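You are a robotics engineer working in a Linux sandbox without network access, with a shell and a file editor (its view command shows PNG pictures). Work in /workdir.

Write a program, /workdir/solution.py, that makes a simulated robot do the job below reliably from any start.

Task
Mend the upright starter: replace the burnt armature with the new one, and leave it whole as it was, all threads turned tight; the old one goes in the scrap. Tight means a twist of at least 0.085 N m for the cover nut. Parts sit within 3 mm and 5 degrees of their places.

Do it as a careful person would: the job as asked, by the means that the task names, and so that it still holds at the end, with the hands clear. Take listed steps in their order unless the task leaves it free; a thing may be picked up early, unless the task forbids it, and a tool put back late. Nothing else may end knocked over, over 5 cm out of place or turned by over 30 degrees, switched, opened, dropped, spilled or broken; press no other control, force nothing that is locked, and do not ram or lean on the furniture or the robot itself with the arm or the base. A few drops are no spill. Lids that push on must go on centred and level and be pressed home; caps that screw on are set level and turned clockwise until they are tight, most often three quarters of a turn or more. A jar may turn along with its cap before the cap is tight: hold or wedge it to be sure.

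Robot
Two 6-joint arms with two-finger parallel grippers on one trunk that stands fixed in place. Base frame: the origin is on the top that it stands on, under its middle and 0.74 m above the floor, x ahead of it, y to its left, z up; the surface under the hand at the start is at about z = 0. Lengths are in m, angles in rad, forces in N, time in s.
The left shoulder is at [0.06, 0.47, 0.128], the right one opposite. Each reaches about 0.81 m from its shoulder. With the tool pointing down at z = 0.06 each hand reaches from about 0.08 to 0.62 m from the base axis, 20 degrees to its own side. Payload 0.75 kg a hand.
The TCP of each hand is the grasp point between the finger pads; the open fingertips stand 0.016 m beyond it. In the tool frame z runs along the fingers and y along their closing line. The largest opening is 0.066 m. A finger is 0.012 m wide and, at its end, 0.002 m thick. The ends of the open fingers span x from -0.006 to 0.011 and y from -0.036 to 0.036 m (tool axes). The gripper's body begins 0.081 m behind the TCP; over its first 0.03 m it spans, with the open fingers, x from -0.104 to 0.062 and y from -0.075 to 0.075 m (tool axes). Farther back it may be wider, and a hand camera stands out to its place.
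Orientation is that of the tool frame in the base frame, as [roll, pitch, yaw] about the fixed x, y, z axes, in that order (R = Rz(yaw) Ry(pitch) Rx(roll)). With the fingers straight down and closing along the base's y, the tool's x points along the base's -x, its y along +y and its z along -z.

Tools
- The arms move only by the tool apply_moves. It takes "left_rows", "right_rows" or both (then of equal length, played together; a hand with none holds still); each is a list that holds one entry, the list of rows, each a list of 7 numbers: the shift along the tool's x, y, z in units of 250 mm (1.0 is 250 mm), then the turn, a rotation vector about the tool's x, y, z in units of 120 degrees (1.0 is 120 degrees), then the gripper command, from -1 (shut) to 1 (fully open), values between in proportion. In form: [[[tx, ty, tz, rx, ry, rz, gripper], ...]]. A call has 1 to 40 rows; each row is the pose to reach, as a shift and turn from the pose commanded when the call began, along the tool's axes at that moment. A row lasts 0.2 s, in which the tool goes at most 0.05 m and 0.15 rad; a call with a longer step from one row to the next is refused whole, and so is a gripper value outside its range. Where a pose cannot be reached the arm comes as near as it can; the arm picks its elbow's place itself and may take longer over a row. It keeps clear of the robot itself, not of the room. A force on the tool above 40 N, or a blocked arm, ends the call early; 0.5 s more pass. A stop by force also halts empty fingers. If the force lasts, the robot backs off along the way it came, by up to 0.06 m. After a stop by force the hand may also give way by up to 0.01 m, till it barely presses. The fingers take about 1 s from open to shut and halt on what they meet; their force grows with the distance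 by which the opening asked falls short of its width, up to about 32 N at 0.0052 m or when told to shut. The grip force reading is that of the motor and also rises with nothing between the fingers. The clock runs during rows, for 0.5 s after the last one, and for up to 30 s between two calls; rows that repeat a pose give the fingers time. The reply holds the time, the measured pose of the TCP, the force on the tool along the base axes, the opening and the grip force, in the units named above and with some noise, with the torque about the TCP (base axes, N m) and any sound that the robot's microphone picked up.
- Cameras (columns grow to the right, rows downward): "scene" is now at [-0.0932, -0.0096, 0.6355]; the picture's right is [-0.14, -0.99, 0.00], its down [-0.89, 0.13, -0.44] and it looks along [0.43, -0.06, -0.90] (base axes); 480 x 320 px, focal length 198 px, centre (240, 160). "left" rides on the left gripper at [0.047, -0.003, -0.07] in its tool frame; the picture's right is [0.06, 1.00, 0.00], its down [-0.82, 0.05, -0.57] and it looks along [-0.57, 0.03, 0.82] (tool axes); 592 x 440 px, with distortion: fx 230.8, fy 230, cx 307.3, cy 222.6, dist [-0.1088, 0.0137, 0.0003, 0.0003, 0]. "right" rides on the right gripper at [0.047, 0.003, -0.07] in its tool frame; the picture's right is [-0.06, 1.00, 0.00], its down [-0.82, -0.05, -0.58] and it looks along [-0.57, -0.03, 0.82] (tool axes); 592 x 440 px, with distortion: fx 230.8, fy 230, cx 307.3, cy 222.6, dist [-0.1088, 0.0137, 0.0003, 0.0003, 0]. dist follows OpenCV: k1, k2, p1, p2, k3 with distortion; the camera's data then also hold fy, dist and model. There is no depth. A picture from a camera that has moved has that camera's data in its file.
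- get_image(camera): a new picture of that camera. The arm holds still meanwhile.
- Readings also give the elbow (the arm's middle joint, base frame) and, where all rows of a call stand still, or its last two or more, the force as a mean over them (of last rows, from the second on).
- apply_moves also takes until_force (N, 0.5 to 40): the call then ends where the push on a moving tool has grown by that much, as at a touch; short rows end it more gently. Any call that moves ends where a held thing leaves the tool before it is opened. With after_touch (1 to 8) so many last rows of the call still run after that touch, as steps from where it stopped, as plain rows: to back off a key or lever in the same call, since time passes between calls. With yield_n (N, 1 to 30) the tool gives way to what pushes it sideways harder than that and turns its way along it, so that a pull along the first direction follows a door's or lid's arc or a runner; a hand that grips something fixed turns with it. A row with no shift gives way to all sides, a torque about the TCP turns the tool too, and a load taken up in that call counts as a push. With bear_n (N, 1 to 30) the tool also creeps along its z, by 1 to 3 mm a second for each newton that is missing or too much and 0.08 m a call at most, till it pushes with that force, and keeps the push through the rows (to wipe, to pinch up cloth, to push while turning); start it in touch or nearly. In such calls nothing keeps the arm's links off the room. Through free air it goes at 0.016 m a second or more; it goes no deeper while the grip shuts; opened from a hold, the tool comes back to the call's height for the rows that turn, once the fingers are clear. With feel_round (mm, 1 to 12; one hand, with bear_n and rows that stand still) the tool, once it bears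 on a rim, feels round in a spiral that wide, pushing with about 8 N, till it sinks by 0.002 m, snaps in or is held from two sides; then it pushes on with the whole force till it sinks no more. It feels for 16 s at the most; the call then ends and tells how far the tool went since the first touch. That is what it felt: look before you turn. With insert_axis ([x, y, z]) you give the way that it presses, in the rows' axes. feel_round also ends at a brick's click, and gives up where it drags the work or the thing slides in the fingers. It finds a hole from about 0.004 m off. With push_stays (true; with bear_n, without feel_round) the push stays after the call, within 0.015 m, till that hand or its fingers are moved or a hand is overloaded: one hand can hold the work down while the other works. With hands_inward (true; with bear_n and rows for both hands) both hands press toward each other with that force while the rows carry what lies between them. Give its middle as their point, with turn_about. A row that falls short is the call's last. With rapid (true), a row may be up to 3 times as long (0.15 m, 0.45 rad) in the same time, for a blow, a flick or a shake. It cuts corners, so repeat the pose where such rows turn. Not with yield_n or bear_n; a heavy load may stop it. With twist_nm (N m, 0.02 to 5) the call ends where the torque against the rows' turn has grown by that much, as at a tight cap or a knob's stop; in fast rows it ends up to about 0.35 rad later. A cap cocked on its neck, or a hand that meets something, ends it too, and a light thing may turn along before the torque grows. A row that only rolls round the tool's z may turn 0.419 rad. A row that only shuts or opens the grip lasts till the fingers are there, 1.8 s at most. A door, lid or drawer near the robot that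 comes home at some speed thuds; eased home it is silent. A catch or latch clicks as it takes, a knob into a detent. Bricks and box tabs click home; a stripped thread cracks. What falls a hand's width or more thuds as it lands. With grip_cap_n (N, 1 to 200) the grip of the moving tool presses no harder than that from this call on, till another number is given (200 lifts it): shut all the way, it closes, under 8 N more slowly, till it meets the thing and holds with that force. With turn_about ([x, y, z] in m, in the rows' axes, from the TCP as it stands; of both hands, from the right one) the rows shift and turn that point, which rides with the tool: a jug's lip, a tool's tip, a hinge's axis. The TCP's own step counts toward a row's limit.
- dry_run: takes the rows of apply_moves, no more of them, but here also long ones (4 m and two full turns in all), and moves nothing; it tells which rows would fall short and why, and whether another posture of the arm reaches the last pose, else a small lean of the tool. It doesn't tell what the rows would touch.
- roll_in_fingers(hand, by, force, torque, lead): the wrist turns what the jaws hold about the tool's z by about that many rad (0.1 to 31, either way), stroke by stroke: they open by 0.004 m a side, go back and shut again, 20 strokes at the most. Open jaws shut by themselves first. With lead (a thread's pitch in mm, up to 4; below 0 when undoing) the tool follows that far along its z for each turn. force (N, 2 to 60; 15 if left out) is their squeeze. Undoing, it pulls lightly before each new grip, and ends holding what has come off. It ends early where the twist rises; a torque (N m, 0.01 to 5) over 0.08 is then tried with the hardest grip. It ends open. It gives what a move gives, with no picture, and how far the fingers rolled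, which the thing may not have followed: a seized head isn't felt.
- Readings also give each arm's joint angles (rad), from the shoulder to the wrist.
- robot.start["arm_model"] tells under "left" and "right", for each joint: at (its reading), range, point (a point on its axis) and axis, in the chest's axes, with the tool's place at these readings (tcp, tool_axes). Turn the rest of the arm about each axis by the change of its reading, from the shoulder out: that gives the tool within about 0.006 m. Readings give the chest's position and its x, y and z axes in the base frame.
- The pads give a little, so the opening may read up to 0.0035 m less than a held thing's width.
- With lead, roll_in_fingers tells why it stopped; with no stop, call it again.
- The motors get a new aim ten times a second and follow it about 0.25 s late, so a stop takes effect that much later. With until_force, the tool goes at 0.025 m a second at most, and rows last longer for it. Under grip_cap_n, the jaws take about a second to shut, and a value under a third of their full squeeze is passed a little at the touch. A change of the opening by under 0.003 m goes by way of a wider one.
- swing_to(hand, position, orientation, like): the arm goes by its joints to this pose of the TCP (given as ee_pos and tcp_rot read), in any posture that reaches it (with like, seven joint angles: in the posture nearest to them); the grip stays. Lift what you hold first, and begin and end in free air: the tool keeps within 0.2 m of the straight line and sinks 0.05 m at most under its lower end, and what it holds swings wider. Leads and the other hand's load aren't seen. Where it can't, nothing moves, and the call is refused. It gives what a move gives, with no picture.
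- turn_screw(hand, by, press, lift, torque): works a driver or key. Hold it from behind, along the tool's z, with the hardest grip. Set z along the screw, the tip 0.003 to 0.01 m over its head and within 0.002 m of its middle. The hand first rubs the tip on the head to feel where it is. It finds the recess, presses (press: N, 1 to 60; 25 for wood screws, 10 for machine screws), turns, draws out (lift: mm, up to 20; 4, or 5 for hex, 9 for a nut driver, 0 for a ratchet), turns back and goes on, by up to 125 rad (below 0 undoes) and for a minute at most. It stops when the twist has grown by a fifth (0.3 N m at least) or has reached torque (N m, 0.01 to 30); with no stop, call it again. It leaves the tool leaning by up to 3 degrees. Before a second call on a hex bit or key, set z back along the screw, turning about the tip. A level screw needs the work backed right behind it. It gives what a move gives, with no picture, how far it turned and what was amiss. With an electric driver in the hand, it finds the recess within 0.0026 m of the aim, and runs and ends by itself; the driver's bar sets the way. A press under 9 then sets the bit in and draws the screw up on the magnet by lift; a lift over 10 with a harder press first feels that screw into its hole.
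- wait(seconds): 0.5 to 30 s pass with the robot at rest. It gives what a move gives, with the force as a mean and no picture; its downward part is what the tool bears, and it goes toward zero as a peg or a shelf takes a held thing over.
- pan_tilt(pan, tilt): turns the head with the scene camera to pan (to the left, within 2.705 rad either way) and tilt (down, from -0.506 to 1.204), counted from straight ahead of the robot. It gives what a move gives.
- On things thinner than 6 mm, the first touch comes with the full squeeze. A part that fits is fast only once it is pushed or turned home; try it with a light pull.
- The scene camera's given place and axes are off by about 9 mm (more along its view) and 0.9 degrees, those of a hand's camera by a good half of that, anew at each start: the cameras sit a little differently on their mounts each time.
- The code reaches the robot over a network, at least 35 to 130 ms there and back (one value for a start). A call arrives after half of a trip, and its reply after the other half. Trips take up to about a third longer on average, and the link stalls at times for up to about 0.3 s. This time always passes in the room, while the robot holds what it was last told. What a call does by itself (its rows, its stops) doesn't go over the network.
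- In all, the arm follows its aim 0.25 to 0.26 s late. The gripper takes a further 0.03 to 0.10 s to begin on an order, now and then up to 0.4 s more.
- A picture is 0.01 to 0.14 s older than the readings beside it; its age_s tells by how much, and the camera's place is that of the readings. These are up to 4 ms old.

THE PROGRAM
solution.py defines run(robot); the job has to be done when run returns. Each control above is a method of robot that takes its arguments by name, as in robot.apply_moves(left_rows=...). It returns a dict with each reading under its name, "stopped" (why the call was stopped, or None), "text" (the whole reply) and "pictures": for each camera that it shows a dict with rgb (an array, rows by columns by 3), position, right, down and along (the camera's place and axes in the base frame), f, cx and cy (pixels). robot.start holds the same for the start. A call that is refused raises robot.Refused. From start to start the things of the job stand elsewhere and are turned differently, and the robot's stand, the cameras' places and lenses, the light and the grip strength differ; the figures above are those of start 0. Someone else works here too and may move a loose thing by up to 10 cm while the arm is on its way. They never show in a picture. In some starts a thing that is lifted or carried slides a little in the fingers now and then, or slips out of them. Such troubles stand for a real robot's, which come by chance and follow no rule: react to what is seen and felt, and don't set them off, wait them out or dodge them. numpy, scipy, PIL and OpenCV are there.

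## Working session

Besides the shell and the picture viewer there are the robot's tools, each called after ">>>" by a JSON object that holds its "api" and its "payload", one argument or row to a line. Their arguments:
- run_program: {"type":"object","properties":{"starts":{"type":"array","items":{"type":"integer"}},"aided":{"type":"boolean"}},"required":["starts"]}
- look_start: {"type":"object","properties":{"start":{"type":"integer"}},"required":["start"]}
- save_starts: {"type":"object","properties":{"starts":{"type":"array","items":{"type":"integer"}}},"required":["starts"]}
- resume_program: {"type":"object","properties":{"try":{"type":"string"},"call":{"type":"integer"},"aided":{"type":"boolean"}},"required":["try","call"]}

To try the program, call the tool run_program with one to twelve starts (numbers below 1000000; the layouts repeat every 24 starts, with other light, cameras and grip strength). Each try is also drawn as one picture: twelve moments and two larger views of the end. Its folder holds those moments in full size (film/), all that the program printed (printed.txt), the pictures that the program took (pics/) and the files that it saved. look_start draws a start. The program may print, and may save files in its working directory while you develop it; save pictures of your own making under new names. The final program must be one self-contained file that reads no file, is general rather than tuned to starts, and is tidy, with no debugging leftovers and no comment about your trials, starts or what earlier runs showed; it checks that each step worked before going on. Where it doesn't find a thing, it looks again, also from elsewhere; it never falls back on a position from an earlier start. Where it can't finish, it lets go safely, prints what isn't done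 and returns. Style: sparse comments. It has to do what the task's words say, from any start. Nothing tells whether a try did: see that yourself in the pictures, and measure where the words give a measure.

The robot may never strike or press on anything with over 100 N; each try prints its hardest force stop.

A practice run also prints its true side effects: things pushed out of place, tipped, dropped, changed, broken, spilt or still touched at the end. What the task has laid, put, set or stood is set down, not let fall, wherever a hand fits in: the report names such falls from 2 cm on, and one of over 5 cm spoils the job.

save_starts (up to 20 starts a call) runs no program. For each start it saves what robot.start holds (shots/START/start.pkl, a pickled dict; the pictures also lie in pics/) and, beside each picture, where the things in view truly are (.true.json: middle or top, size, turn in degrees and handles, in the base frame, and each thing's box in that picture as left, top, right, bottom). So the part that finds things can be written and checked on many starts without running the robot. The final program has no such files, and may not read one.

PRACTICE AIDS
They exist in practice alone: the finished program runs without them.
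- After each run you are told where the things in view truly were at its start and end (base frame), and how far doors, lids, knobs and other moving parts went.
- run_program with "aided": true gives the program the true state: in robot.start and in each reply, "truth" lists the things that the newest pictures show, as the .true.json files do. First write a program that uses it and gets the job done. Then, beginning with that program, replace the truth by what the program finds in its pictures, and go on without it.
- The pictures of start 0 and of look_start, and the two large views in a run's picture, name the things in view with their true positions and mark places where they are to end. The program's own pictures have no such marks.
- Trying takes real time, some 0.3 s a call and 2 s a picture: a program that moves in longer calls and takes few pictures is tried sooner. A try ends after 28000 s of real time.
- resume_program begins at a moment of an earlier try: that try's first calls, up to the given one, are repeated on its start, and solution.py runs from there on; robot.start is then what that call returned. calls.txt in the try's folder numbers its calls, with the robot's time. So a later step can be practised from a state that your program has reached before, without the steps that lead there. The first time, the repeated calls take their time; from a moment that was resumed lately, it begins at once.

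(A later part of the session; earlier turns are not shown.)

>>> {"api": "run_program", "payload": {
  "starts": [6,10,16,18,19,20,21,22,23,0,2,5],
  "aided": true
}}

```text
start 6: the program ran to its end; ended at 2009 s after 982 calls; force stops 0; side effects: none; picture: runs/021_start6/film.png
truly, at the start (base frame, m): starter housing middle [0.348, 0.058, 0.079], turned -113.0 degrees; starter can middle [0.348, 0.058, 0.086], turned -113.0 degrees; new armature middle [0.436, -0.093, 0.018], turned 154.0 degrees; brush plate middle [0.348, 0.058, 0.118], turned -113.0 degrees; starter end cover middle [0.348, 0.058, 0.134], turned -113.0 degrees; cover nut middle [0.362, 0.09, 0.152], turned -113.0 degrees; cover nut middle [0.334, 0.026, 0.152], turned -113.0 degrees; scrap top [0.274, -0.356, 0.004], turned -120.0 degrees; armature block middle [0.238, -0.171, 0.02], turned -81.0 degrees; starter leaflet middle [0.56, -0.133, 0.133], turned -87.0 degrees; scrap tray middle [0.274, -0.356, 0.018], turned -120.0 degrees; steel plate middle [0.273, 0.385, 0.021], turned -94.0 degrees; pressure plate middle [0.413, 0.385, 0.032], turned -80.0 degrees
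truly, at the end (base frame, m): starter housing middle [0.348, 0.058, 0.079], turned -113.0 degrees; starter can middle [0.347, 0.059, 0.086], turned -113.0 degrees; brush plate middle [0.347, 0.059, 0.118], turned -113.0 degrees; starter end cover middle [0.347, 0.059, 0.134], turned -114.0 degrees; cover nut middle [0.362, 0.09, 0.152], turned 120.0 degrees; cover nut middle [0.334, 0.026, 0.152], turned 35.0 degrees; burnt armature middle [0.279, -0.355, 0.022], turned 161.0 degrees; scrap top [0.274, -0.355, 0.004], turned -120.0 degrees; steel plate middle [0.273, 0.385, 0.021], turned -94.0 degrees; pressure plate middle [0.413, 0.385, 0.032], turned -80.0 degrees; steel plate middle [0.273, 0.525, 0.021], turned -83.0 degrees; ribbed plate rest middle [0.343, 0.455, 0.01], turned -90.0 degrees; steel plate middle [0.413, 0.525, 0.021], turned -78.0 degrees; scrap tray middle [0.274, -0.355, 0.018], turned -120.0 degrees; clutch basket middle [0.278, 0.71, 0.048], turned -90.0 degrees
257 TROUBLE the fingers don't get round the burnt armature
293 TROUBLE the fingers don't get round the burnt armature
329 TROUBLE the fingers don't get round the burnt armature
365 TROUBLE the fingers don't get round the burnt armature
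398 TROUBLE the fingers don't get round the burnt armature
428 TROUBLE the fingers don't get round the burnt armature
DONE

start 10: the program ran to its end; ended at 1272 s after 678 calls; force stops 0; side effects: none; picture: runs/021_start10/film.png
truly, at the start (base frame, m): starter housing middle [0.197, 0.046, 0.079], turned -62.0 degrees; starter can middle [0.197, 0.046, 0.086], turned -62.0 degrees; new armature middle [0.347, -0.092, 0.018], turned 5.0 degrees; brush plate middle [0.197, 0.046, 0.118], turned -62.0 degrees; starter end cover middle [0.197, 0.046, 0.134], turned -62.0 degrees; cover nut middle [0.181, 0.077, 0.152], turned -62.0 degrees; cover nut middle [0.213, 0.015, 0.152], turned -62.0 degrees; scrap top [0.229, -0.356, 0.004], turned -71.0 degrees; starter leaflet middle [0.493, -0.054, 0.133], turned -89.0 degrees; armature block middle [0.22, -0.142, 0.02], turned -88.0 degrees; scrap tray middle [0.229, -0.356, 0.018], turned -71.0 degrees
truly, at the end (base frame, m): starter housing middle [0.197, 0.046, 0.079], turned -62.0 degrees; starter can middle [0.197, 0.046, 0.086], turned -62.0 degrees; brush plate middle [0.197, 0.045, 0.118], turned -63.0 degrees; starter end cover middle [0.196, 0.045, 0.134], turned -63.0 degrees; cover nut middle [0.181, 0.077, 0.152], turned 56.0 degrees; cover nut middle [0.213, 0.015, 0.152], turned -1.0 degrees; burnt armature middle [0.229, -0.355, 0.022], turned -172.0 degrees; scrap top [0.229, -0.357, 0.004], turned -71.0 degrees; steel plate middle [0.273, 0.435, 0.021], turned -94.0 degrees; pressure plate middle [0.413, 0.435, 0.032], turned -80.0 degrees; ribbed plate rest middle [0.343, 0.505, 0.01], turned -90.0 degrees; steel plate middle [0.273, 0.575, 0.021], turned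 -83.0 degrees; scrap tray middle [0.229, -0.357, 0.018], turned -71.0 degrees; steel plate middle [0.413, 0.575, 0.021], turned -78.0 degrees
DONE

start 16: the program ran to its end; ended at 1115 s after 586 calls; force stops 0; side effects: none; picture: runs/021_start16/film.png
truly, at the start (base frame, m): starter housing middle [0.189, 0.048, 0.079], turned -86.0 degrees; starter can middle [0.189, 0.048, 0.086], turned -86.0 degrees; new armature middle [0.372, -0.09, 0.018], turned -172.0 degrees; brush plate middle [0.189, 0.048, 0.118], turned -86.0 degrees; starter end cover middle [0.189, 0.048, 0.134], turned -86.0 degrees; cover nut middle [0.187, 0.083, 0.152], turned -86.0 degrees; cover nut middle [0.192, 0.013, 0.152], turned -86.0 degrees; scrap top [0.275, -0.366, 0.004], turned -82.0 degrees; armature block middle [0.221, -0.193, 0.02], turned -94.0 degrees; scrap tray middle [0.275, -0.366, 0.018], turned -82.0 degrees; starter leaflet middle [0.585, 0.021, 0.133], turned -95.0 degrees; steel plate middle [0.273, 0.385, 0.021], turned -94.0 degrees; pressure plate middle [0.413, 0.385, 0.032], turned -80.0 degrees
truly, at the end (base frame, m): starter housing middle [0.189, 0.048, 0.079], turned -86.0 degrees; starter can middle [0.189, 0.048, 0.086], turned -86.0 degrees; brush plate middle [0.189, 0.048, 0.118], turned -86.0 degrees; starter end cover middle [0.189, 0.048, 0.134], turned -86.0 degrees; cover nut middle [0.187, 0.083, 0.152], turned 70.0 degrees; burnt armature middle [0.281, -0.365, 0.022], turned -5.0 degrees; scrap top [0.275, -0.366, 0.004], turned -83.0 degrees; steel plate middle [0.273, 0.385, 0.021], turned -94.0 degrees; pressure plate middle [0.413, 0.385, 0.032], turned -80.0 degrees; steel plate middle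 [0.273, 0.525, 0.021], turned -83.0 degrees; ribbed plate rest middle [0.343, 0.455, 0.01], turned -90.0 degrees; steel plate middle [0.413, 0.525, 0.021], turned -78.0 degrees; scrap tray middle [0.275, -0.366, 0.018], turned -83.0 degrees; clutch basket middle [0.278, 0.71, 0.048], turned -90.0 degrees; armature block middle [0.221, -0.193, 0.02], turned -94.0 degrees
DONE

start 18: the program ran to its end; ended at 1606 s after 871 calls; force stops 0; side effects: none; picture: runs/021_start18/film.png
truly, at the start (base frame, m): starter housing middle [0.376, 0.069, 0.079], turned -133.0 degrees; starter can middle [0.376, 0.069, 0.086], turned -133.0 degrees; new armature middle [0.215, -0.084, 0.018], turned 14.0 degrees; brush plate middle [0.376, 0.069, 0.118], turned -133.0 degrees; starter end cover middle [0.376, 0.069, 0.134], turned -133.0 degrees; cover nut middle [0.4, 0.095, 0.152], turned -133.0 degrees; cover nut middle [0.352, 0.044, 0.152], turned -133.0 degrees; scrap top [0.165, -0.272, 0.004], turned -105.0 degrees; armature block middle [0.33, -0.23, 0.02], turned -107.0 degrees; scrap tray middle [0.165, -0.272, 0.018], turned -105.0 degrees; steel plate middle [0.273, 0.335, 0.021], turned -94.0 degrees; pressure plate middle [0.413, 0.335, 0.032], turned -80.0 degrees; starter leaflet middle [0.608, 0.033, 0.133], turned -87.0 degrees; ribbed plate rest middle [0.343, 0.405, 0.01], turned -90.0 degrees
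truly, at the end (base frame, m): starter housing middle [0.376, 0.07, 0.079], turned -133.0 degrees; starter can middle [0.375, 0.071, 0.086], turned -133.0 degrees; brush plate middle [0.376, 0.071, 0.118], turned -133.0 degrees; starter end cover middle [0.376, 0.07, 0.134], turned -133.0 degrees; cover nut middle [0.4, 0.095, 0.152], turned -157.0 degrees; cover nut middle [0.352, 0.044, 0.152], turned 64.0 degrees; burnt armature middle [0.17, -0.279, 0.022], turned 177.0 degrees; scrap top [0.165, -0.27, 0.004], turned -105.0 degrees; steel plate middle [0.273, 0.475, 0.021], turned -83.0 degrees; steel plate middle [0.413, 0.475, 0.021], turned -78.0 degrees; ribbed plate rest middle [0.343, 0.405, 0.01], turned -90.0 degrees; steel plate middle [0.273, 0.335, 0.021], turned -94.0 degrees; pressure plate middle [0.413, 0.335, 0.032], turned -80.0 degrees; clutch basket middle [0.278, 0.66, 0.048], turned -90.0 degrees; armature block middle [0.33, -0.23, 0.02], turned -107.0 degrees; scrap tray middle [0.165, -0.27, 0.018], turned -105.0 degrees
340 TROUBLE the new armature can't be put in place as it is held
669 INJECT (4, 'in') 0.5 [241.01 54.73 178.45]
670 TEXT heard: thud
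671 TROUBLE injected
DONE

start 19: the program ran to its end; ended at 1384 s after 732 calls; force stops 0; side effects: none; picture: runs/021_start19/film.png
truly, at the start (base frame, m): starter housing middle [0.159, 0.103, 0.079], turned -118.0 degrees; starter can middle [0.159, 0.103, 0.086], turned -118.0 degrees; new armature middle [0.191, -0.07, 0.018], turned 173.0 degrees; brush plate middle [0.159, 0.103, 0.118], turned -118.0 degrees; starter end cover middle [0.159, 0.103, 0.134], turned -118.0 degrees; cover nut middle [0.175, 0.134, 0.152], turned -118.0 degrees; cover nut middle [0.142, 0.072, 0.152], turned -118.0 degrees; scrap top [0.262, -0.358, 0.004], turned -84.0 degrees; armature block middle [0.298, -0.149, 0.02], turned -88.0 degrees; starter leaflet middle [0.496, -0.076, 0.133], turned -103.0 degrees; scrap tray middle [0.262, -0.358, 0.018], turned -84.0 degrees; steel plate middle [0.273, 0.385, 0.021], turned -94.0 degrees; pressure plate middle [0.413, 0.385, 0.032], turned -80.0 degrees
truly, at the end (base frame, m): starter housing middle [0.159, 0.103, 0.079], turned -118.0 degrees; starter can middle [0.159, 0.103, 0.086], turned -118.0 degrees; brush plate middle [0.159, 0.103, 0.118], turned -118.0 degrees; starter end cover middle [0.159, 0.102, 0.134], turned -118.0 degrees; cover nut middle [0.175, 0.134, 0.152], turned 50.0 degrees; cover nut middle [0.142, 0.072, 0.152], turned -142.0 degrees; burnt armature middle [0.278, -0.347, 0.022], turned -161.0 degrees; scrap top [0.263, -0.355, 0.004], turned -84.0 degrees; steel plate middle [0.273, 0.385, 0.021], turned -94.0 degrees; pressure plate middle [0.413, 0.385, 0.032], turned -80.0 degrees; steel plate middle [0.273, 0.525, 0.021], turned -83.0 degrees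; ribbed plate rest middle [0.343, 0.455, 0.01], turned -90.0 degrees; steel plate middle [0.413, 0.525, 0.021], turned -78.0 degrees; scrap tray middle [0.263, -0.355, 0.018], turned -84.0 degrees; clutch basket middle [0.278, 0.71, 0.048], turned -90.0 degrees
357 TROUBLE the left arm was stopped in row 10 (left hand): the held thing left the tool
509 INJECT (4, 'in') 0.7 [141.05 120. 227.43]
510 TEXT heard: thud, thud
511 TROUBLE injected
546 TROUBLE no hand can move the cover nut
DONE

start 20: the program ran to its end; ended at 1006 s after 492 calls; force stops 0; side effects: none; picture: runs/021_start20/film.png
truly, at the start (base frame, m): starter housing middle [0.266, 0.113, 0.079], turned -169.0 degrees; starter can middle [0.266, 0.113, 0.086], turned -169.0 degrees; new armature middle [0.311, -0.093, 0.018], turned -28.0 degrees; brush plate middle [0.266, 0.113, 0.118], turned -169.0 degrees; starter end cover middle [0.266, 0.113, 0.134], turned -169.0 degrees; cover nut middle [0.301, 0.12, 0.152], turned -169.0 degrees; cover nut middle [0.232, 0.106, 0.152], turned -169.0 degrees; scrap top [0.287, -0.336, 0.004], turned -87.0 degrees; armature block middle [0.231, -0.093, 0.02], turned -124.0 degrees; starter leaflet middle [0.551, 0.038, 0.133], turned -99.0 degrees; scrap tray middle [0.287, -0.336, 0.018], turned -87.0 degrees; pressure plate middle [0.363, 0.435, 0.032], turned -80.0 degrees; steel plate middle [0.223, 0.435, 0.021], turned -94.0 degrees
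truly, at the end (base frame, m): starter housing middle [0.266, 0.113, 0.079], turned -169.0 degrees; starter can middle [0.266, 0.114, 0.086], turned -169.0 degrees; brush plate middle [0.266, 0.113, 0.118], turned -169.0 degrees; starter end cover middle [0.266, 0.113, 0.134], turned -169.0 degrees; cover nut middle [0.301, 0.12, 0.152], turned 44.0 degrees; cover nut middle [0.094, 0.078, 0.006], turned 170.0 degrees; burnt armature middle [0.295, -0.335, 0.022], turned -9.0 degrees; scrap top [0.288, -0.335, 0.004], turned -87.0 degrees; pressure plate middle [0.363, 0.435, 0.032], turned -80.0 degrees; steel plate middle [0.223, 0.435, 0.021], turned -94.0 degrees; ribbed plate rest middle [0.293, 0.505, 0.01], turned -90.0 degrees; steel plate middle [0.363, 0.575, 0.021], turned -78.0 degrees; scrap tray middle [0.288, -0.335, 0.018], turned -87.0 degrees; steel plate middle [0.223, 0.575, 0.021], turned -83.0 degrees
451 INJECT (4, 'in') 0.3 [140.42 80.81 61.09]
453 TROUBLE injected
462 TROUBLE no hand can move the cover nut
466 TROUBLE no hand can move the cover nut
470 TROUBLE no hand can move the cover nut
474 TROUBLE no hand can move the cover nut
478 TROUBLE no hand can move the cover nut
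482 TROUBLE no hand can move the cover nut
486 TROUBLE no hand can move the cover nut
FAILED no hand can move the cover nut

start 21: the program ran to its end; ended at 1603 s after 792 calls; force stops 0; side effects: none; picture: runs/021_start21/film.png
truly, at the start (base frame, m): starter housing middle [0.369, 0.105, 0.079], turned -134.0 degrees; starter can middle [0.369, 0.105, 0.086], turned -134.0 degrees; new armature middle [0.117, -0.125, 0.018], turned -137.0 degrees; brush plate middle [0.369, 0.105, 0.118], turned -134.0 degrees; starter end cover middle [0.369, 0.105, 0.134], turned -134.0 degrees; cover nut middle [0.393, 0.13, 0.152], turned -134.0 degrees; cover nut middle [0.344, 0.08, 0.152], turned -134.0 degrees; scrap top [0.299, -0.353, 0.004], turned -71.0 degrees; armature block middle [0.272, -0.114, 0.02], turned -96.0 degrees; starter leaflet middle [0.599, 0.07, 0.133], turned -94.0 degrees; scrap tray middle [0.299, -0.353, 0.018], turned -71.0 degrees; steel plate middle [0.273, 0.435, 0.021], turned -94.0 degrees; pressure plate middle [0.413, 0.435, 0.032], turned -80.0 degrees; ribbed plate rest middle [0.343, 0.505, 0.01], turned -90.0 degrees
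truly, at the end (base frame, m): starter housing middle [0.369, 0.105, 0.079], turned -134.0 degrees; starter can middle [0.369, 0.105, 0.086], turned -134.0 degrees; brush plate middle [0.369, 0.104, 0.118], turned -134.0 degrees; starter end cover middle [0.369, 0.104, 0.134], turned -134.0 degrees; cover nut middle [0.393, 0.13, 0.152], turned 126.0 degrees; cover nut middle [0.331, 0.096, 0.019], turned 73.0 degrees; burnt armature middle [0.31, -0.35, 0.022], turned -173.0 degrees; scrap top [0.299, -0.353, 0.004], turned -71.0 degrees; steel plate middle [0.273, 0.435, 0.021], turned -94.0 degrees; pressure plate middle [0.413, 0.435, 0.032], turned -80.0 degrees; ribbed plate rest middle [0.343, 0.505, 0.01], turned -90.0 degrees; scrap tray middle [0.299, -0.353, 0.018], turned -71.0 degrees; steel plate middle [0.273, 0.575, 0.021], turned -83.0 degrees; steel plate middle [0.413, 0.575, 0.021], turned -78.0 degrees
386 TROUBLE the new armature doesn't go home
692 INJECT (4, 'in') 0.85 [331.23 92.83 199.51]
693 TEXT heard: thud
694 TROUBLE injected
757 TROUBLE the cover nut isn't found
761 TROUBLE no hand can move the cover nut
766 TROUBLE no hand can move the cover nut
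771 TROUBLE no hand can move the cover nut
776 TROUBLE no hand can move the cover nut
781 TROUBLE no hand can move the cover nut
786 TROUBLE no hand can move the cover nut
FAILED no hand can move the cover nut

start 22: the program ran to its end; ended at 1087 s after 501 calls; force stops 1, the hardest at 45 N; side effects: none; picture: runs/021_start22/film.png
truly, at the start (base frame, m): starter housing middle [0.194, 0.12, 0.079], turned -158.0 degrees; starter can middle [0.194, 0.12, 0.086], turned -158.0 degrees; new armature middle [0.344, -0.028, 0.018], turned -167.0 degrees; brush plate middle [0.194, 0.12, 0.118], turned -158.0 degrees; starter end cover middle [0.194, 0.12, 0.134], turned -158.0 degrees; cover nut middle [0.227, 0.133, 0.152], turned -158.0 degrees; cover nut middle [0.162, 0.107, 0.152], turned -158.0 degrees; scrap top [0.279, -0.325, 0.004], turned -94.0 degrees; armature block middle [0.237, -0.077, 0.02], turned -62.0 degrees; starter leaflet middle [0.534, 0.024, 0.133], turned -88.0 degrees; scrap tray middle [0.279, -0.325, 0.018], turned -94.0 degrees; pressure plate middle [0.363, 0.435, 0.032], turned -80.0 degrees; steel plate middle [0.223, 0.435, 0.021], turned -94.0 degrees; ribbed plate rest middle [0.293, 0.505, 0.01], turned -90.0 degrees
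truly, at the end (base frame, m): starter housing middle [0.198, 0.129, 0.079], turned -164.0 degrees; starter can middle [0.196, 0.129, 0.086], turned -165.0 degrees; brush plate middle [0.197, 0.13, 0.118], turned -164.0 degrees; starter end cover middle [0.197, 0.13, 0.134], turned -164.0 degrees; cover nut middle [0.231, 0.138, 0.152], turned -163.0 degrees; cover nut middle [0.182, 0.1, 0.018], turned 49.0 degrees; burnt armature middle [0.282, -0.323, 0.022], turned -172.0 degrees; scrap top [0.28, -0.325, 0.004], turned -94.0 degrees; pressure plate middle [0.363, 0.435, 0.032], turned -80.0 degrees; steel plate middle [0.223, 0.435, 0.021], turned -94.0 degrees; ribbed plate rest middle [0.293, 0.505, 0.01], turned -90.0 degrees; steel plate middle [0.363, 0.575, 0.021], turned -78.0 degrees; scrap tray middle [0.28, -0.325, 0.018], turned -94.0 degrees; steel plate middle [0.223, 0.575, 0.021], turned -83.0 degrees
283 TROUBLE the left arm was stopped in row 6 (left hand): the force on the tool passed its limit at 45 N (the readings are from after the stop)
428 INJECT (4, 'in') 0.6 [148.44 129.64 171.26]
429 TEXT heard: thud
430 TROUBLE injected
471 TROUBLE no hand can move the cover nut
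475 TROUBLE no hand can move the cover nut
479 TROUBLE no hand can move the cover nut
483 TROUBLE no hand can move the cover nut
487 TROUBLE no hand can move the cover nut
491 TROUBLE no hand can move the cover nut
495 TROUBLE no hand can move the cover nut
FAILED no hand can move the cover nut

start 23: the program ran to its end; ended at 1186 s after 617 calls; force stops 0; side effects: none; picture: runs/021_start23/film.png
truly, at the start (base frame, m): starter housing middle [0.269, 0.114, 0.079], turned -108.0 degrees; starter can middle [0.269, 0.114, 0.086], turned -108.0 degrees; new armature middle [0.118, -0.044, 0.018], turned 53.0 degrees; brush plate middle [0.269, 0.114, 0.118], turned -108.0 degrees; starter end cover middle [0.269, 0.114, 0.134], turned -108.0 degrees; cover nut middle [0.28, 0.148, 0.152], turned -108.0 degrees; cover nut middle [0.258, 0.081, 0.152], turned -108.0 degrees; scrap top [0.36, -0.294, 0.004], turned -86.0 degrees; armature block middle [0.33, -0.064, 0.02], turned -93.0 degrees; starter leaflet middle [0.562, 0.083, 0.133], turned -89.0 degrees; steel plate middle [0.273, 0.385, 0.021], turned -94.0 degrees; pressure plate middle [0.413, 0.385, 0.032], turned -80.0 degrees; scrap tray middle [0.36, -0.294, 0.018], turned -86.0 degrees; ribbed plate rest middle [0.343, 0.455, 0.01], turned -90.0 degrees; steel plate middle [0.273, 0.525, 0.021], turned -83.0 degrees
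truly, at the end (base frame, m): starter housing middle [0.269, 0.114, 0.079], turned -108.0 degrees; starter can middle [0.268, 0.114, 0.086], turned -108.0 degrees; brush plate middle [0.269, 0.115, 0.118], turned -108.0 degrees; starter end cover middle [0.268, 0.115, 0.134], turned -108.0 degrees; cover nut middle [0.28, 0.148, 0.152], turned -5.0 degrees; cover nut middle [0.258, 0.081, 0.152], turned 78.0 degrees; burnt armature middle [0.366, -0.293, 0.022], turned -165.0 degrees; scrap top [0.36, -0.293, 0.004], turned -86.0 degrees; steel plate middle [0.273, 0.385, 0.021], turned -94.0 degrees; pressure plate middle [0.413, 0.385, 0.032], turned -80.0 degrees; steel plate middle [0.273, 0.525, 0.021], turned -83.0 degrees; ribbed plate rest middle [0.343, 0.455, 0.01], turned -90.0 degrees; steel plate middle [0.413, 0.525, 0.021], turned -78.0 degrees; scrap tray middle [0.36, -0.293, 0.018], turned -86.0 degrees; clutch basket middle [0.278, 0.71, 0.048], turned -90.0 degrees
232 TROUBLE the new armature can't be put in place as it is held
438 INJECT (4, 'in') 0.4 [313.56 240.07 67.33]
440 TROUBLE injected
DONE

start 0: the program ran to its end; ended at 1695 s after 655 calls; force stops 0; side effects: st burnt was dropped, not set down; picture: runs/021_start0/film.png
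truly, at the start (base frame, m): starter housing middle [0.208, 0.123, 0.079], turned -69.0 degrees; starter can middle [0.208, 0.123, 0.086], turned -69.0 degrees; new armature middle [0.35, 0.058, 0.018], turned 170.0 degrees; brush plate middle [0.208, 0.123, 0.118], turned -69.0 degrees; starter end cover middle [0.208, 0.123, 0.134], turned -69.0 degrees; cover nut middle [0.196, 0.155, 0.152], turned -69.0 degrees; cover nut middle [0.221, 0.09, 0.152], turned -69.0 degrees; scrap top [0.275, -0.336, 0.004], turned -81.0 degrees; armature block middle [0.193, -0.132, 0.02], turned -69.0 degrees; starter leaflet middle [0.48, 0.024, 0.133], turned -89.0 degrees; pressure plate middle [0.363, 0.435, 0.032], turned -80.0 degrees; steel plate middle [0.223, 0.435, 0.021], turned -94.0 degrees; scrap tray middle [0.275, -0.336, 0.018], turned -81.0 degrees; ribbed plate rest middle [0.293, 0.505, 0.01], turned -90.0 degrees
truly, at the end (base frame, m): starter housing middle [0.208, 0.123, 0.079], turned -69.0 degrees; starter can middle [0.208, 0.123, 0.086], turned -69.0 degrees; new armature middle [0.35, 0.058, 0.018], turned 170.0 degrees; brush plate middle [0.081, 0.096, 0.008], turned -32.0 degrees; starter end cover middle [-0.037, 0.285, 0.017], turned 127.0 degrees; burnt armature middle [0.201, 0.004, 0.057], turned -71.0 degrees; scrap top [0.275, -0.336, 0.004], turned -81.0 degrees; pressure plate middle [0.363, 0.435, 0.032], turned -80.0 degrees; steel plate middle [0.223, 0.435, 0.021], turned -94.0 degrees; ribbed plate rest middle [0.293, 0.505, 0.01], turned -90.0 degrees; steel plate middle [0.363, 0.575, 0.021], turned -78.0 degrees; scrap tray middle [0.275, -0.336, 0.018], turned -81.0 degrees; steel plate middle [0.223, 0.575, 0.021],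 turned -83.0 degrees
159 INJECT (2, 'out') 0.3 [194.52 147.87 194.9]
160 TEXT heard: thud
161 TROUBLE injected
199 INJECT (0, 'out') 0.5 [200.28 5.16 261.4]
200 TEXT heard: thud
201 TROUBLE injected
261 TROUBLE the burnt armature isn't found
327 TROUBLE the burnt armature isn't found
391 TROUBLE the burnt armature isn't found
457 TROUBLE the burnt armature isn't found
519 TROUBLE the burnt armature isn't found
583 TROUBLE the burnt armature isn't found
649 TROUBLE the burnt armature isn't found
FAILED the burnt armature isn't found

start 2: the program ran to its end; ended at 2102 s after 869 calls; force stops 0; side effects: st armature on the floor; picture: runs/021_start2/film.png
truly, at the start (base frame, m): starter housing middle [0.313, 0.008, 0.079], turned -101.0 degrees; starter can middle [0.313, 0.008, 0.086], turned -101.0 degrees; new armature middle [0.144, -0.057, 0.018], turned 138.0 degrees; brush plate middle [0.313, 0.008, 0.118], turned -101.0 degrees; starter end cover middle [0.313, 0.008, 0.134], turned -101.0 degrees; cover nut middle [0.32, 0.042, 0.152], turned -101.0 degrees; cover nut middle [0.307, -0.027, 0.152], turned -101.0 degrees; scrap top [0.139, -0.241, 0.004], turned -79.0 degrees; armature block middle [0.331, -0.171, 0.02], turned -79.0 degrees; scrap tray middle [0.139, -0.241, 0.018], turned -79.0 degrees; starter leaflet middle [0.573, -0.004, 0.133], turned -78.0 degrees; steel plate middle [0.273, 0.385, 0.021], turned -94.0 degrees; pressure plate middle [0.413, 0.385, 0.032], turned -80.0 degrees
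truly, at the end (base frame, m): starter housing middle [0.313, 0.008, 0.079], turned -101.0 degrees; starter can middle [0.313, 0.009, 0.086], turned -100.0 degrees; brush plate middle [0.302, 0.155, 0.008], turned -90.0 degrees; starter end cover middle [0.12, 0.039, 0.017], turned -150.0 degrees; cover nut middle [0.382, 0.137, 0.007], turned 150.0 degrees; cover nut middle [0.199, 0.101, 0.007], turned 151.0 degrees; burnt armature middle [0.443, -0.299, 0.018], turned -120.0 degrees; scrap top [0.139, -0.241, 0.004], turned -79.0 degrees; steel plate middle [0.273, 0.385, 0.021], turned -94.0 degrees; pressure plate middle [0.413, 0.385, 0.032], turned -80.0 degrees; steel plate middle [0.273, 0.525, 0.021], turned -83.0 degrees; ribbed plate rest middle [0.343, 0.455, 0.01], turned -90.0 degrees; steel plate middle [0.413, 0.525, 0.021], turned -78.0 degrees; clutch basket middle [0.278, 0.71, 0.048], turned -90.0 degrees; armature block middle [0.331, -0.174, 0.02], turned -79.0 degrees
235 INJECT (1, 'out') 0.0 [313.42 10.85 166.57]
237 TROUBLE injected
274 INJECT (0, 'out') 0.25 [269.17 -38.58 135.4]
275 TEXT heard: thud
276 TROUBLE injected
309 TROUBLE no hand can move the burnt armature
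398 INJECT (5, 'in') 0.8 [395.6 -128.48 162.06]
399 TEXT heard: thud
400 TROUBLE injected
401 TEXT heard: thud, thud
513 TROUBLE the new armature isn't found
571 TROUBLE the new armature isn't found
631 TROUBLE the new armature isn't found
689 TROUBLE the new armature isn't found
745 TROUBLE the new armature isn't found
807 TROUBLE the new armature isn't found
863 TROUBLE the new armature isn't found
FAILED the new armature isn't found

start 5: the program ran to its end; ended at 1824 s after 706 calls; force stops 0; side effects: none; picture: runs/021_start5/film.png
truly, at the start (base frame, m): starter housing middle [0.2, 0.008, 0.079], turned -91.0 degrees; starter can middle [0.2, 0.008, 0.086], turned -91.0 degrees; new armature middle [0.07, -0.127, 0.018], turned 109.0 degrees; brush plate middle [0.2, 0.008, 0.118], turned -91.0 degrees; starter end cover middle [0.2, 0.008, 0.134], turned -91.0 degrees; scrap top [0.28, -0.367, 0.004], turned -66.0 degrees; steel plate middle [0.363, 0.475, 0.021], turned -78.0 degrees; pressure plate middle [0.363, 0.335, 0.032], turned -80.0 degrees; ribbed plate rest middle [0.293, 0.405, 0.01], turned -90.0 degrees; scrap tray middle [0.28, -0.367, 0.018], turned -66.0 degrees; steel plate middle [0.223, 0.475, 0.021], turned -83.0 degrees; clutch leaflet middle [0.579, 0.66, 0.133], turned -90.0 degrees; spring and bolt board middle [0.382, 0.66, 0.013], turned -90.0 degrees; steel plate middle [0.223, 0.335, 0.021], turned -94.0 degrees; clutch basket middle [0.228, 0.66, 0.048], turned -90.0 degrees; armature block middle [0.226, -0.16, 0.02], turned -95.0 degrees
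truly, at the end (base frame, m): starter housing middle [0.2, 0.008, 0.079], turned -91.0 degrees; starter can middle [0.299, 0.007, 0.025], turned -68.0 degrees; new armature middle [0.279, -0.002, 0.024], turned 113.0 degrees; brush plate middle [0.177, 0.157, 0.008], turned -91.0 degrees; starter end cover middle [0.078, 0.102, 0.017], turned -121.0 degrees; cover nut middle [0.259, 0.134, 0.007], turned 149.0 degrees; burnt armature middle [0.284, -0.364, 0.022], turned 11.0 degrees; scrap top [0.28, -0.367, 0.004], turned -66.0 degrees; steel plate middle [0.363, 0.475, 0.021], turned -78.0 degrees; pressure plate middle [0.363, 0.335, 0.032], turned -80.0 degrees; steel plate middle [0.223, 0.475, 0.021], turned -83.0 degrees; ribbed plate rest middle [0.293, 0.405, 0.01], turned -90.0 degrees; scrap tray middle [0.28, -0.367, 0.018], turned -66.0 degrees; steel plate middle [0.223, 0.335, 0.021], turned -94.0 degrees; clutch basket middle [0.228, 0.66, 0.048], turned -90.0 degrees; spring and bolt board middle [0.382, 0.66, 0.013], turned -90.0 degrees
96 INJECT (3, 'out') 0.0 [199.95 -28.81 166.48]
98 TROUBLE injected
228 INJECT (2, 'out') 0.0 [200.61 8.09 164.]
230 TROUBLE injected
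309 INJECT (5, 'in') 1.0 [196.46 -0.32 126.75]
311 TROUBLE injected
344 TROUBLE no hand can move the new armature
408 TROUBLE the new armature isn't found
470 TROUBLE the new armature isn't found
565 TROUBLE the new armature isn't found
631 TROUBLE the new armature isn't found
695 TROUBLE the new armature isn't found
700 TROUBLE no hand can move the new armature
FAILED no hand can move the new armature
```

```bash
cd /workdir/runs; sed -n '/MARK scrap 0/,/^300/p' 021_start6/out.txt | cut -c1-170 | head -40; echo ...; sed -n '/^428/,/MARK install 5/p' 021_start6/out.txt | cut -c1-170 | grep -v lower | head -30; echo; sed -n '/MARK scrap 0/,/MARK install 5/p' 020_start6/out.txt | cut -c1-170 | head -6
```

```text
220 MARK scrap 0 t 446.4
223 learn 0.38 m 6 [0.2 -0.16 0.15] [-0.05 0.12 0.28]
223 learn 0.38 m 5 [0.2 -0.15 0.13] [-0.05 0.1 0.28]
223 learn 0.38 m 6 [0.24 -0.19 0.18] [-0.05 0.12 0.3]
223 learn 0.38 m 6 [0.24 -0.18 0.16] [-0.05 0.12 0.3]
229 learn 0.40 m 3 [-0.77 0.72 -0.23] [-0.09 0.7 -0.3]
229 learn 0.39 m 3 [-0.71 0.67 -0.15] [-0.08 0.73 -0.29]
229 learn 0.39 m 2 [-0.69 0.67 -0.1] [-0.08 0.77 -0.31]
229 learn 0.40 m 3 [-0.73 0.7 -0.17] [-0.09 0.73 -0.3]
235 learn 0.39 m 5 [-1.46 1.11 -0.2] [-0.08 0.74 -0.35]
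235 learn 0.38 m 5 [-1.44 1.1 -0.14] [-0.08 0.76 -0.35]
235 learn 0.38 m 4 [-1.46 1.09 -0.17] [-0.07 0.76 -0.36]
235 learn 0.38 m 4 [-1.43 1.09 -0.09] [-0.08 0.78 -0.35]
241 learn 0.38 m 5 [0.03 -0.28 -0.22] [-0.03 0.57 0.06]
241 learn 0.38 m 5 [0.02 -0.27 -0.21] [-0.05 0.56 0.05]
241 learn 0.39 m 5 [0.05 -0.3 -0.18] [-0.03 0.59 0.05]
241 learn 0.38 m 5 [0.03 -0.28 -0.21] [-0.03 0.58 0.05]
247 learn 0.39 m 2 [-0.78 0.67 0.37] [-0.03 0.72 -0.18]
247 learn 0.39 m 2 [-0.74 0.63 0.44] [-0.03 0.75 -0.17]
247 learn 0.39 m 2 [-0.74 0.63 0.48] [-0.04 0.77 -0.18]
247 learn 0.39 m 2 [-0.74 0.65 0.47] [-0.04 0.78 -0.18]
253 learn 0.37 m 1 [-0.57 0.29 0.11] [-0.07 0.94 -0.35]
253 learn 0.37 m 1 [-0.56 0.25 0.13] [-0.07 0.94 -0.35]
253 learn 0.38 m 1 [-0.62 0.34 0.01] [-0.08 0.9 -0.36]
253 learn 0.37 m 1 [-0.61 0.33 0.03] [-0.08 0.92 -0.36]
257 TROUBLE the fingers don't get round the burnt armature
259 learn 0.38 m 7 [-0.39 0.12 1.01] [-0.03 1.16 -0.17]
259 learn 0.39 m 8 [-0.34 0.1 1.03] [-0.02 1.19 -0.16]
259 learn 0.39 m 8 [-0.34 0.1 1.02] [-0.01 1.21 -0.17]
259 learn 0.39 m 8 [-0.36 0.12 0.97] [-0.02 1.16 -0.15]
265 learn 0.39 m 8 [0.32 0.05 0.86] [0.02 1.3 -0.22]
265 learn 0.39 m 8 [0.35 0.04 0.9] [0.02 1.34 -0.23]
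265 learn 0.39 m 9 [0.41 0.01 0.9] [0.04 1.41 -0.24]
265 learn 0.39 m 8 [0.39 0.02 0.89] [0.03 1.38 -0.23]
271 learn 0.41 m 8 [-0.03 -0.15 0.7] [-0.01 1.05 -0.1]
271 learn 0.41 m 8 [-0. -0.15 0.69] [-0.01 1.06 -0.09]
271 learn 0.40 m 7 [-0.1 -0.13 0.67] [-0.01 1.02 -0.11]
271 learn 0.41 m 9 [0.03 -0.17 0.73] [-0. 1.11 -0.09]
277 learn 0.41 m 3 [-0.55 0.45 -0.84] [-0.09 0.49 -0.22]
277 learn 0.41 m 3 [-0.54 0.46 -0.84] [-0.1 0.5 -0.23]
...
428 TROUBLE the fingers don't get round the burnt armature
430 learn 0.44 m 2 [-0.76 0.3 -0.97] [0.02 0.47 -0.13]
439 round burnt armature r z 137.3 err [0.4 -0.7 1.2] [-0.3 -0.2 -0.] F [-0.3, 2.3, -0.3] Tz 0.03 op 0.029
440 pinched r z 137.4 F [-3.3, -5.7, -1.0] Tz -0.09 op 0.0208
441 lifted r z 130.4 err [0.9 0.5 5.4] [0.6 -0.3 -0.2] F [-7.1, -12.3, -9.6] Tz -0.08 op 0.0208
442 held burnt armature 0.45 m 2 [0.01 0.21 2.25] [-0.1 0.52 0.15]
442 held burnt armature 0.46 m 0 [0.06 0.22 2.37] [-0.11 0.6 0.17]
445 held burnt armature 0.50 m 0 [0.18 -0.14 0.03] [0.05 0.07 -0.07]
445 held burnt armature 0.50 m 0 [0.14 -0.16 0.03] [0.06 0.04 -0.09]
445 spot scrap tray 0.95 m 2 [8.42 -3.29 -1.79] [-0.15 0.05 0.99] 0.99 1.00
447 held burnt armature 0.53 m 0 [-0.1 0. 0.06] [0. -0.1 -0.]
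447 held burnt armature 0.52 m 0 [-0.11 0.01 0.08] [-0. -0.11 0.01]
447 spot scrap tray 0.95 m 0 [0.69 0.62 -0.16] [-0.14 0.01 -0.02] 0.95 1.00
457 spot burnt armature 0.53 m 0 [0.9 -0.93 -0.49] [0.2 -0.07 -0.32] 0.68 -0.00
457 spot burnt armature 0.52 m 0 [1.4 -0.93 1.26] [1.22 0.1 -0.58] 0.70 -0.02
457 MARK install 5 t 1116.2

235 MARK scrap 0 t 495.9
238 learn 0.56 m 1 [0.33 0.03 0.33] [-0.09 0.1 0.07]
239 round burnt armature r z 135.4 err [-0. -0.5 -0.7] [-0.4 0.3 -0.2] F [-2.2, -6.6, -0.9] Tz 0.04 op 0.029
240 pinched r z 136.0 F [-1.4, -4.3, 0.5] Tz 0.06 op 0.0208
241 lifted r z 131.0 err [0.7 1.3 5.9] [1.1 -0.4 -0.4] F [4.9, 9.7, 2.3] Tz -0.09 op 0.0208
242 held burnt armature 0.44 m 0 [-0.04 0.51 -0.19] [-0.23 0.22 0.32]
```

```bash
cd /workdir/runs; for s in 18 23; do echo == $s; sed -n '/MARK install 5/,/MARK install 1/p' 021_start$s/out.txt | cut -c1-150 | grep -v " lower " | head -42; done; echo == 22;  sed -n '/MARK install 5/,/MARK install 1/p' 021_start22/out.txt | cut -c1-150 | awk '$1<300' 
```

```text
== 18
322 MARK install 5 t 659.8
324 spot new armature 0.13 m 6 [3.34 -2.3 -1.54] [0.04 0.04 8.9] 0.27 -0.00
324 spot new armature 0.20 m 9 [26.1 3.88 4.95] [7.46 7.8 -4.34] 0.33 -0.15
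327 search new armature 0.69 m 3 [10.39 14.12 15.38] [49.1 79.99 -49.07]
329 spot new armature 0.56 m 0 [-0.22 0.61 0.83] [-0.1 -0.05 0.08] 0.63 0.00
329 spot new armature 0.57 m 0 [-0.22 0.57 0.8] [-0.29 -0.1 0.05] 0.63 0.00
332 spot new armature 0.66 m 1 [0.93 0.21 -0.3] [-0.31 -0.16 -0.41] 0.91 0.01
332 spot new armature 0.66 m 0 [0.95 0.16 -0.77] [-0.66 -0.1 -0.41] 0.91 0.01
335 round new armature r z 27.8 err [0.5 0.2 -0.3] [0.2 -0.2 -0.3] F [1.0, 1.1, -1.1] Tz 0.04 op 0.0289
336 pinched r z 27.9 F [-1.4, -1.5, -0.4] Tz -0.04 op 0.0216
339 lifted r z 18.2 err [0.7 0.1 3.] [0.3 -0.3 0.2] F [-1.1, -1.7, -4.6] Tz 0.02 op 0.0208
340 held new armature 0.51 m 3 [-6.63 0.29 3.59] [-0.04 -4.84 0.2]
340 held new armature 0.51 m 0 [-6.65 0.3 3.56] [-0.05 -4.86 0.2]
340 TROUBLE the new armature can't be put in place as it is held
344 held new armature 0.54 m 0 [-0.05 -0.08 -0.13] [0.02 -0.07 -0.03]
344 held new armature 0.54 m 0 [-0.07 -0.1 -0.14] [0.03 -0.09 -0.04]
346 held new armature 0.57 m 0 [0.19 0.27 -0.23] [-0.07 0.08 0.09]
358 spot new armature 0.66 m 3 [-4.46 -0.11 -3.58] [-0. -0. 0.28] 0.95 0.00
358 spot new armature 0.67 m 1 [-4.56 -0.06 -3.64] [-0.79 -1.27 0.35] 0.95 0.00
360 spot new armature 0.68 m 0 [-0.66 0.16 0.33] [0.15 -0.08 0.45] 0.95 -0.00
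362 round new armature r z 30.0 err [-0.1 0.3 0.8] [-0. 0.1 0.] F [-4.9, -4.6, -0.3] Tz 0.05 op 0.0289
363 pinched r z 30.4 F [-1.8, -1.8, 0.1] Tz -0.03 op 0.0216
366 lifted r z 17.6 err [-0.3 -0.6 0.5] [0.1 -0.1 0.] F [-0.2, -0.8, -4.4] Tz -0.01 op 0.0208
367 held new armature 0.53 m 1 [-3.37 0.25 3.19] [0. -2.41 0.14]
367 held new armature 0.53 m 0 [-3.38 0.26 3.19] [0. -2.42 0.14]
370 held new armature 0.51 m 0 [0.11 -0.58 -0.03] [0.19 0.02 -0.2]
370 held new armature 0.50 m 0 [0.05 -0.68 0.02] [0.24 -0.01 -0.26]
370 learn 0.70 m 6 [0.27 -1.31 -1.05] [0.11 -0.18 -0.1]
372 held new armature 0.56 m 0 [0.29 -0.03 -0.12] [0.01 0.18 -0.02]
372 learn 0.63 m 3 [0.03 0.21 -0.03] [-0.05 -0.13 -0.11]
380 aimed r z 118.3 err [-0.3 1.1 1.3] [0.2 0.1 -0.] F [1.6, 2.2, -2.2] Tz -0.04 op 0.0208
389 held new armature 0.58 m 7 [3.79 0.06 4.07] [-0.03 0.79 0.03]
389 short 53.1 r z 81.1 F [4.3, 7.1, -2.6] Tz 0.01 op 0.0208
391 held new armature 0.57 m 0 [0.08 0.34 -0.12] [-0.14 0.02 0.17]
391 learn 0.55 m 2 [-0.33 -0.12 -0.32] [0.03 -0.08 -0.11]
399 aimed r z 87.9 err [-0.1 0.4 2.8] [0.3 -0.1 0.1] F [1.3, 2.2, -1.4] Tz 0.02 op 0.0208
407 held new armature 0.64 m 0 [-1.26 -0.75 0.33] [0.29 -0.89 -0.34]
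407 short 30.9 r z 58.9 F [9.1, 15.2, -0.9] Tz -0.11 op 0.0208
409 held new armature 0.62 m 0 [-0.75 -0.44 0.42] [0.18 -0.46 -0.2]
409 learn 0.48 m 5 [-0.85 -0.15 0.58] [-0.07 -0.06 -0.17]
417 aimed r z 66.3 err [0.7 -0.5 3.4] [0.1 -0.2 -0.1] F [-4.7, -6.7, -6.4] Tz 0.04 op 0.0208
419 held new armature 0.59 m 1 [-1.55 1.5 1.64] [-0.63 -1.36 0.66]
== 23
220 MARK install 5 t 480.8
222 spot new armature 0.75 m 1 [-0.54 4.47 -1.21] [0.11 0.13 -1.56] 0.93 -0.00
224 spot new armature 0.76 m 0 [-0.43 0.16 0.02] [0.02 0.02 -0.04] 0.93 -0.00
227 round new armature r z 28.5 err [0.2 -0.5 0.2] [0.3 0.2 -0.1] F [-0.8, 1.0, -1.4] Tz -0.08 op 0.0288
228 pinched r z 28.6 F [0.3, 1.1, 0.0] Tz -0.06 op 0.0217
231 lifted r z 17.5 err [0.8 0.1 1.] [0.4 0.2 -0.2] F [0.0, 3.5, -3.3] Tz 0.01 op 0.0208
232 held new armature 0.60 m 2 [-4.29 -0.42 1.79] [0.1 -3.65 -0.24]
232 TROUBLE the new armature can't be put in place as it is held
236 held new armature 0.63 m 0 [-0.1 0.11 -0.18] [-0.02 -0.13 0.04]
238 held new armature 0.56 m 0 [-0.1 -0. -0.19] [-0.02 -0.13 0.01]
248 spot new armature 0.63 m 1 [1.43 2.52 -2.25] [0. 0.08 -0.7] 0.65 -0.00
248 spot new armature 0.60 m 0 [1.36 0.41 -1.49] [-0.45 0.48 0.6] 0.67 -0.01
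250 spot new armature 0.65 m 0 [-0.02 -0.43 0.04] [0. 0.01 0.33] 0.68 -0.00
250 spot new armature 0.65 m 0 [-0.02 -0.4 0.03] [0.04 0.01 0.3] 0.68 -0.00
253 round new armature r z 28.4 err [-0.2 0.3 0.2] [0.1 -0.2 -0.] F [-0.7, -0.7, -1.5] Tz -0.04 op 0.0288
254 pinched r z 28.7 F [0.5, -1.1, -0.1] Tz 0.01 op 0.0214
257 lifted r z 16.9 err [0.1 0.4 0.9] [0. -0.1 -0.1] F [0.2, 2.5, -4.1] Tz -0.04 op 0.0208
258 held new armature 0.54 m 1 [0.25 -0.17 1.01] [0.05 -0.78 -0.08]
258 held new armature 0.43 m 0 [-4.98 -0.43 5.45] [0.09 -3.16 -0.23]
260 held new armature 0.57 m 0 [0.44 0.34 -0.02] [-0.14 0.2 0.17]
260 learn 0.76 m 7 [0.03 -1.84 -0.79] [0.11 -0.09 -0.16]
262 held new armature 0.59 m 0 [0.2 -0.28 0.17] [0.08 0.23 -0.12]
262 learn 0.66 m 3 [-0.19 0.33 0.19] [-0.11 -0.02 -0.13]
270 aimed r z 119.5 err [0.2 1.3 2.5] [0.6 -0.2 0.2] F [6.8, 15.8, 3.5] Tz 0.11 op 0.0208
293 held new armature 0.76 m 0 [0. 0.04 -0.15] [-0.08 -0.09 0.08]
293 short -0.8 r z 27.2 F [1.4, 2.6, 3.2] Tz 0.09 op 0.0208
297 learn 0.42 m 7 [-0.54 0.2 0.18] [-0.04 0.34 -0.27]
297 seated new armature 0.75 m 0 [0.16 0.33 -0.02] [-0.2 0.24 -0.]
297 MARK install 1 t 618.7
== 22
232 MARK install 5 t 521.5
235 spot new armature 0.61 m 1 [-3.47 -0.28 -1.17] [0.07 0.01 1.82] 0.64 0.00
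235 spot new armature 0.60 m 1 [-3.42 -0.31 -1.17] [0.54 -2.3 1.83] 0.66 0.00
237 spot new armature 0.58 m 0 [-0.35 -0.03 -0.13] [-0.03 -0.01 -0.23] 0.69 0.00
237 spot new armature 0.58 m 0 [-0.34 -0.05 -0.12] [-0.05 -0.05 -0.24] 0.69 0.00
239 round new armature l z 29.7 err [-0.4 -0.2 0.8] [-0.1 -0.1 -0.3] F [-0.7, 0.9, 0.7] Tz 0.02 op 0.0285
240 pinched l z 29.9 F [0.1, -0.9, 0.2] Tz 0.06 op 0.0218
243 lifted l z 20.3 err [1.2 1.1 4.] [-0.2 -0.2 -0.1] F [-8.4, 14.7, -6.9] Tz -0.05 op 0.0215
244 held new armature 0.39 m 7 [7.19 -0.78 0.88] [0.29 5.96 0.41]
244 held new armature 0.55 m 1 [11.45 0.09 0.9] [-0.07 7.94 0.01]
246 held new armature 0.61 m 1 [1.78 -0.34 1.7] [0.19 1.41 0.1]
246 learn 0.82 m 0 [-0.11 -0.26 -0.23] [0.06 -0.02 0.06]
248 held new armature 0.57 m 0 [-0.04 -0. -0.06] [0.02 -0.04 -0.]
248 learn 0.82 m 1 [0.07 0.25 0.02] [-0.02 -0.01 0.04]
254 aimed l z 118.0 err [0.3 -0. 1.] [-0.1 0.1 0.] F [1.3, -5.7, -1.0] Tz 0.04 op 0.0215
255 lower l z 111.5 err [-0. 0. -2.1] [0. 0. 0.] F [3.0, -8.1, -0.4] Tz 0.02 op 0.0215
256 lower l z 107.9 err [0.2 -0.5 -1.3] [-0.2 -0. 0.] F [3.0, -6.9, -1.4] Tz 0.03 op 0.0215
257 lower l z 103.0 err [0.1 -0.1 -1.8] [-0.1 0. 0.] F [2.8, -7.9, -0.4] Tz 0.01 op 0.0215
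258 lower l z 99.3 err [0. 0. -1.1] [-0.1 -0. 0.] F [3.0, -7.1, 0.2] Tz 0.05 op 0.0215
259 lower l z 95.0 err [0. 0. -0.9] [-0.1 -0. 0.] F [1.8, -2.9, 0.4] Tz 0.0 op 0.0215
260 lower l z 90.5 err [0. -0. -1.1] [-0.2 -0.1 0.] F [-0.3, -2.0, 0.3] Tz 0.04 op 0.0215
261 lower l z 85.7 err [-0.1 0.2 -1.5] [0.1 0.1 0.] F [-1.7, 4.7, -3.0] Tz 0.07 op 0.0215
262 lower l z 83.6 err [-0.1 0.1 0.9] [0.1 0.1 0.] F [2.2, -4.9, 0.2] Tz 0.07 op 0.0215
263 lower l z 78.3 err [0.1 -0.5 0.] [-0.2 -0. 0.] F [0.7, -0.2, -0.1] Tz 0.04 op 0.0215
264 lower l z 72.9 err [0. -0.3 -1.] [-0. 0. 0.] F [0.5, -1.1, 0.7] Tz 0.04 op 0.0215
265 lower l z 69.2 err [-0.2 -0.2 -0.3] [-0.1 0.1 0.1] F [2.5, -6.5, -1.2] Tz 0.07 op 0.0215
266 lower l z 64.6 err [0.1 0.3 -0.5] [-0. -0. 0.] F [0.3, -0.2, 0.4] Tz -0.02 op 0.0215
267 lower l z 60.6 err [0.2 0.1 -0.1] [0. -0. 0.] F [0.5, -0.5, 1.6] Tz -0.06 op 0.0215
268 lower l z 55.8 err [0.1 0.4 -0.5] [0.1 0. 0.] F [0.7, -1.5, 1.0] Tz -0.02 op 0.0215
269 lower l z 52.6 err [0. 0.5 0.7] [0.1 0. 0.] F [-0.1, -0.3, 0.7] Tz 0.02 op 0.0215
270 lower l z 47.2 err [0.2 0.2 -0.2] [0.2 0. 0.] F [0.3, 0.9, 1.1] Tz -0.04 op 0.0215
271 lower l z 42.5 err [-0.1 0.1 -0.5] [-0.1 0. 0.1] F [-0.5, -1.5, 0.8] Tz 0.02 op 0.0215
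272 lower l z 38.3 err [-0.2 0.4 -0.3] [-0.1 0. 0.1] F [0.0, 0.3, 1.1] Tz -0.03 op 0.0215
273 lower l z 34.2 err [-0.2 0.3 -0.] [-0.1 0. 0.1] F [0.4, -0.3, 0.3] Tz -0.04 op 0.0215
274 lower l z 29.6 err [-0.3 0.3 -0.2] [-0.1 0. 0.1] F [0.3, 0.6, 0.6] Tz 0.01 op 0.0215
275 lower l z 27.1 err [-0.2 0.4 1.7] [-0.2 0. 0.1] F [0.8, -2.0, 7.1] Tz 0.04 op 0.0215
276 lower l z 27.1 err [0.1 -0.2 6.1] [-0.4 -0.1 0.1] F [1.8, -3.7, 12.9] Tz 0.02 op 0.0215
277 held new armature 0.69 m 0 [-0.36 0.2 -1.11] [-0.14 -0.38 -0.05]
277 short 0.1 l z 28.1 F [1.8, -3.7, 12.9] Tz 0.02 op 0.0215
281 learn 0.67 m 1 [0.15 -0.24 -0.3] [0.02 -0.01 -0.]
281 seated new armature 0.72 m 0 [0.17 -0.36 0.64] [-0.11 -0.05 0.]
281 MARK install 1 t 606.1
```

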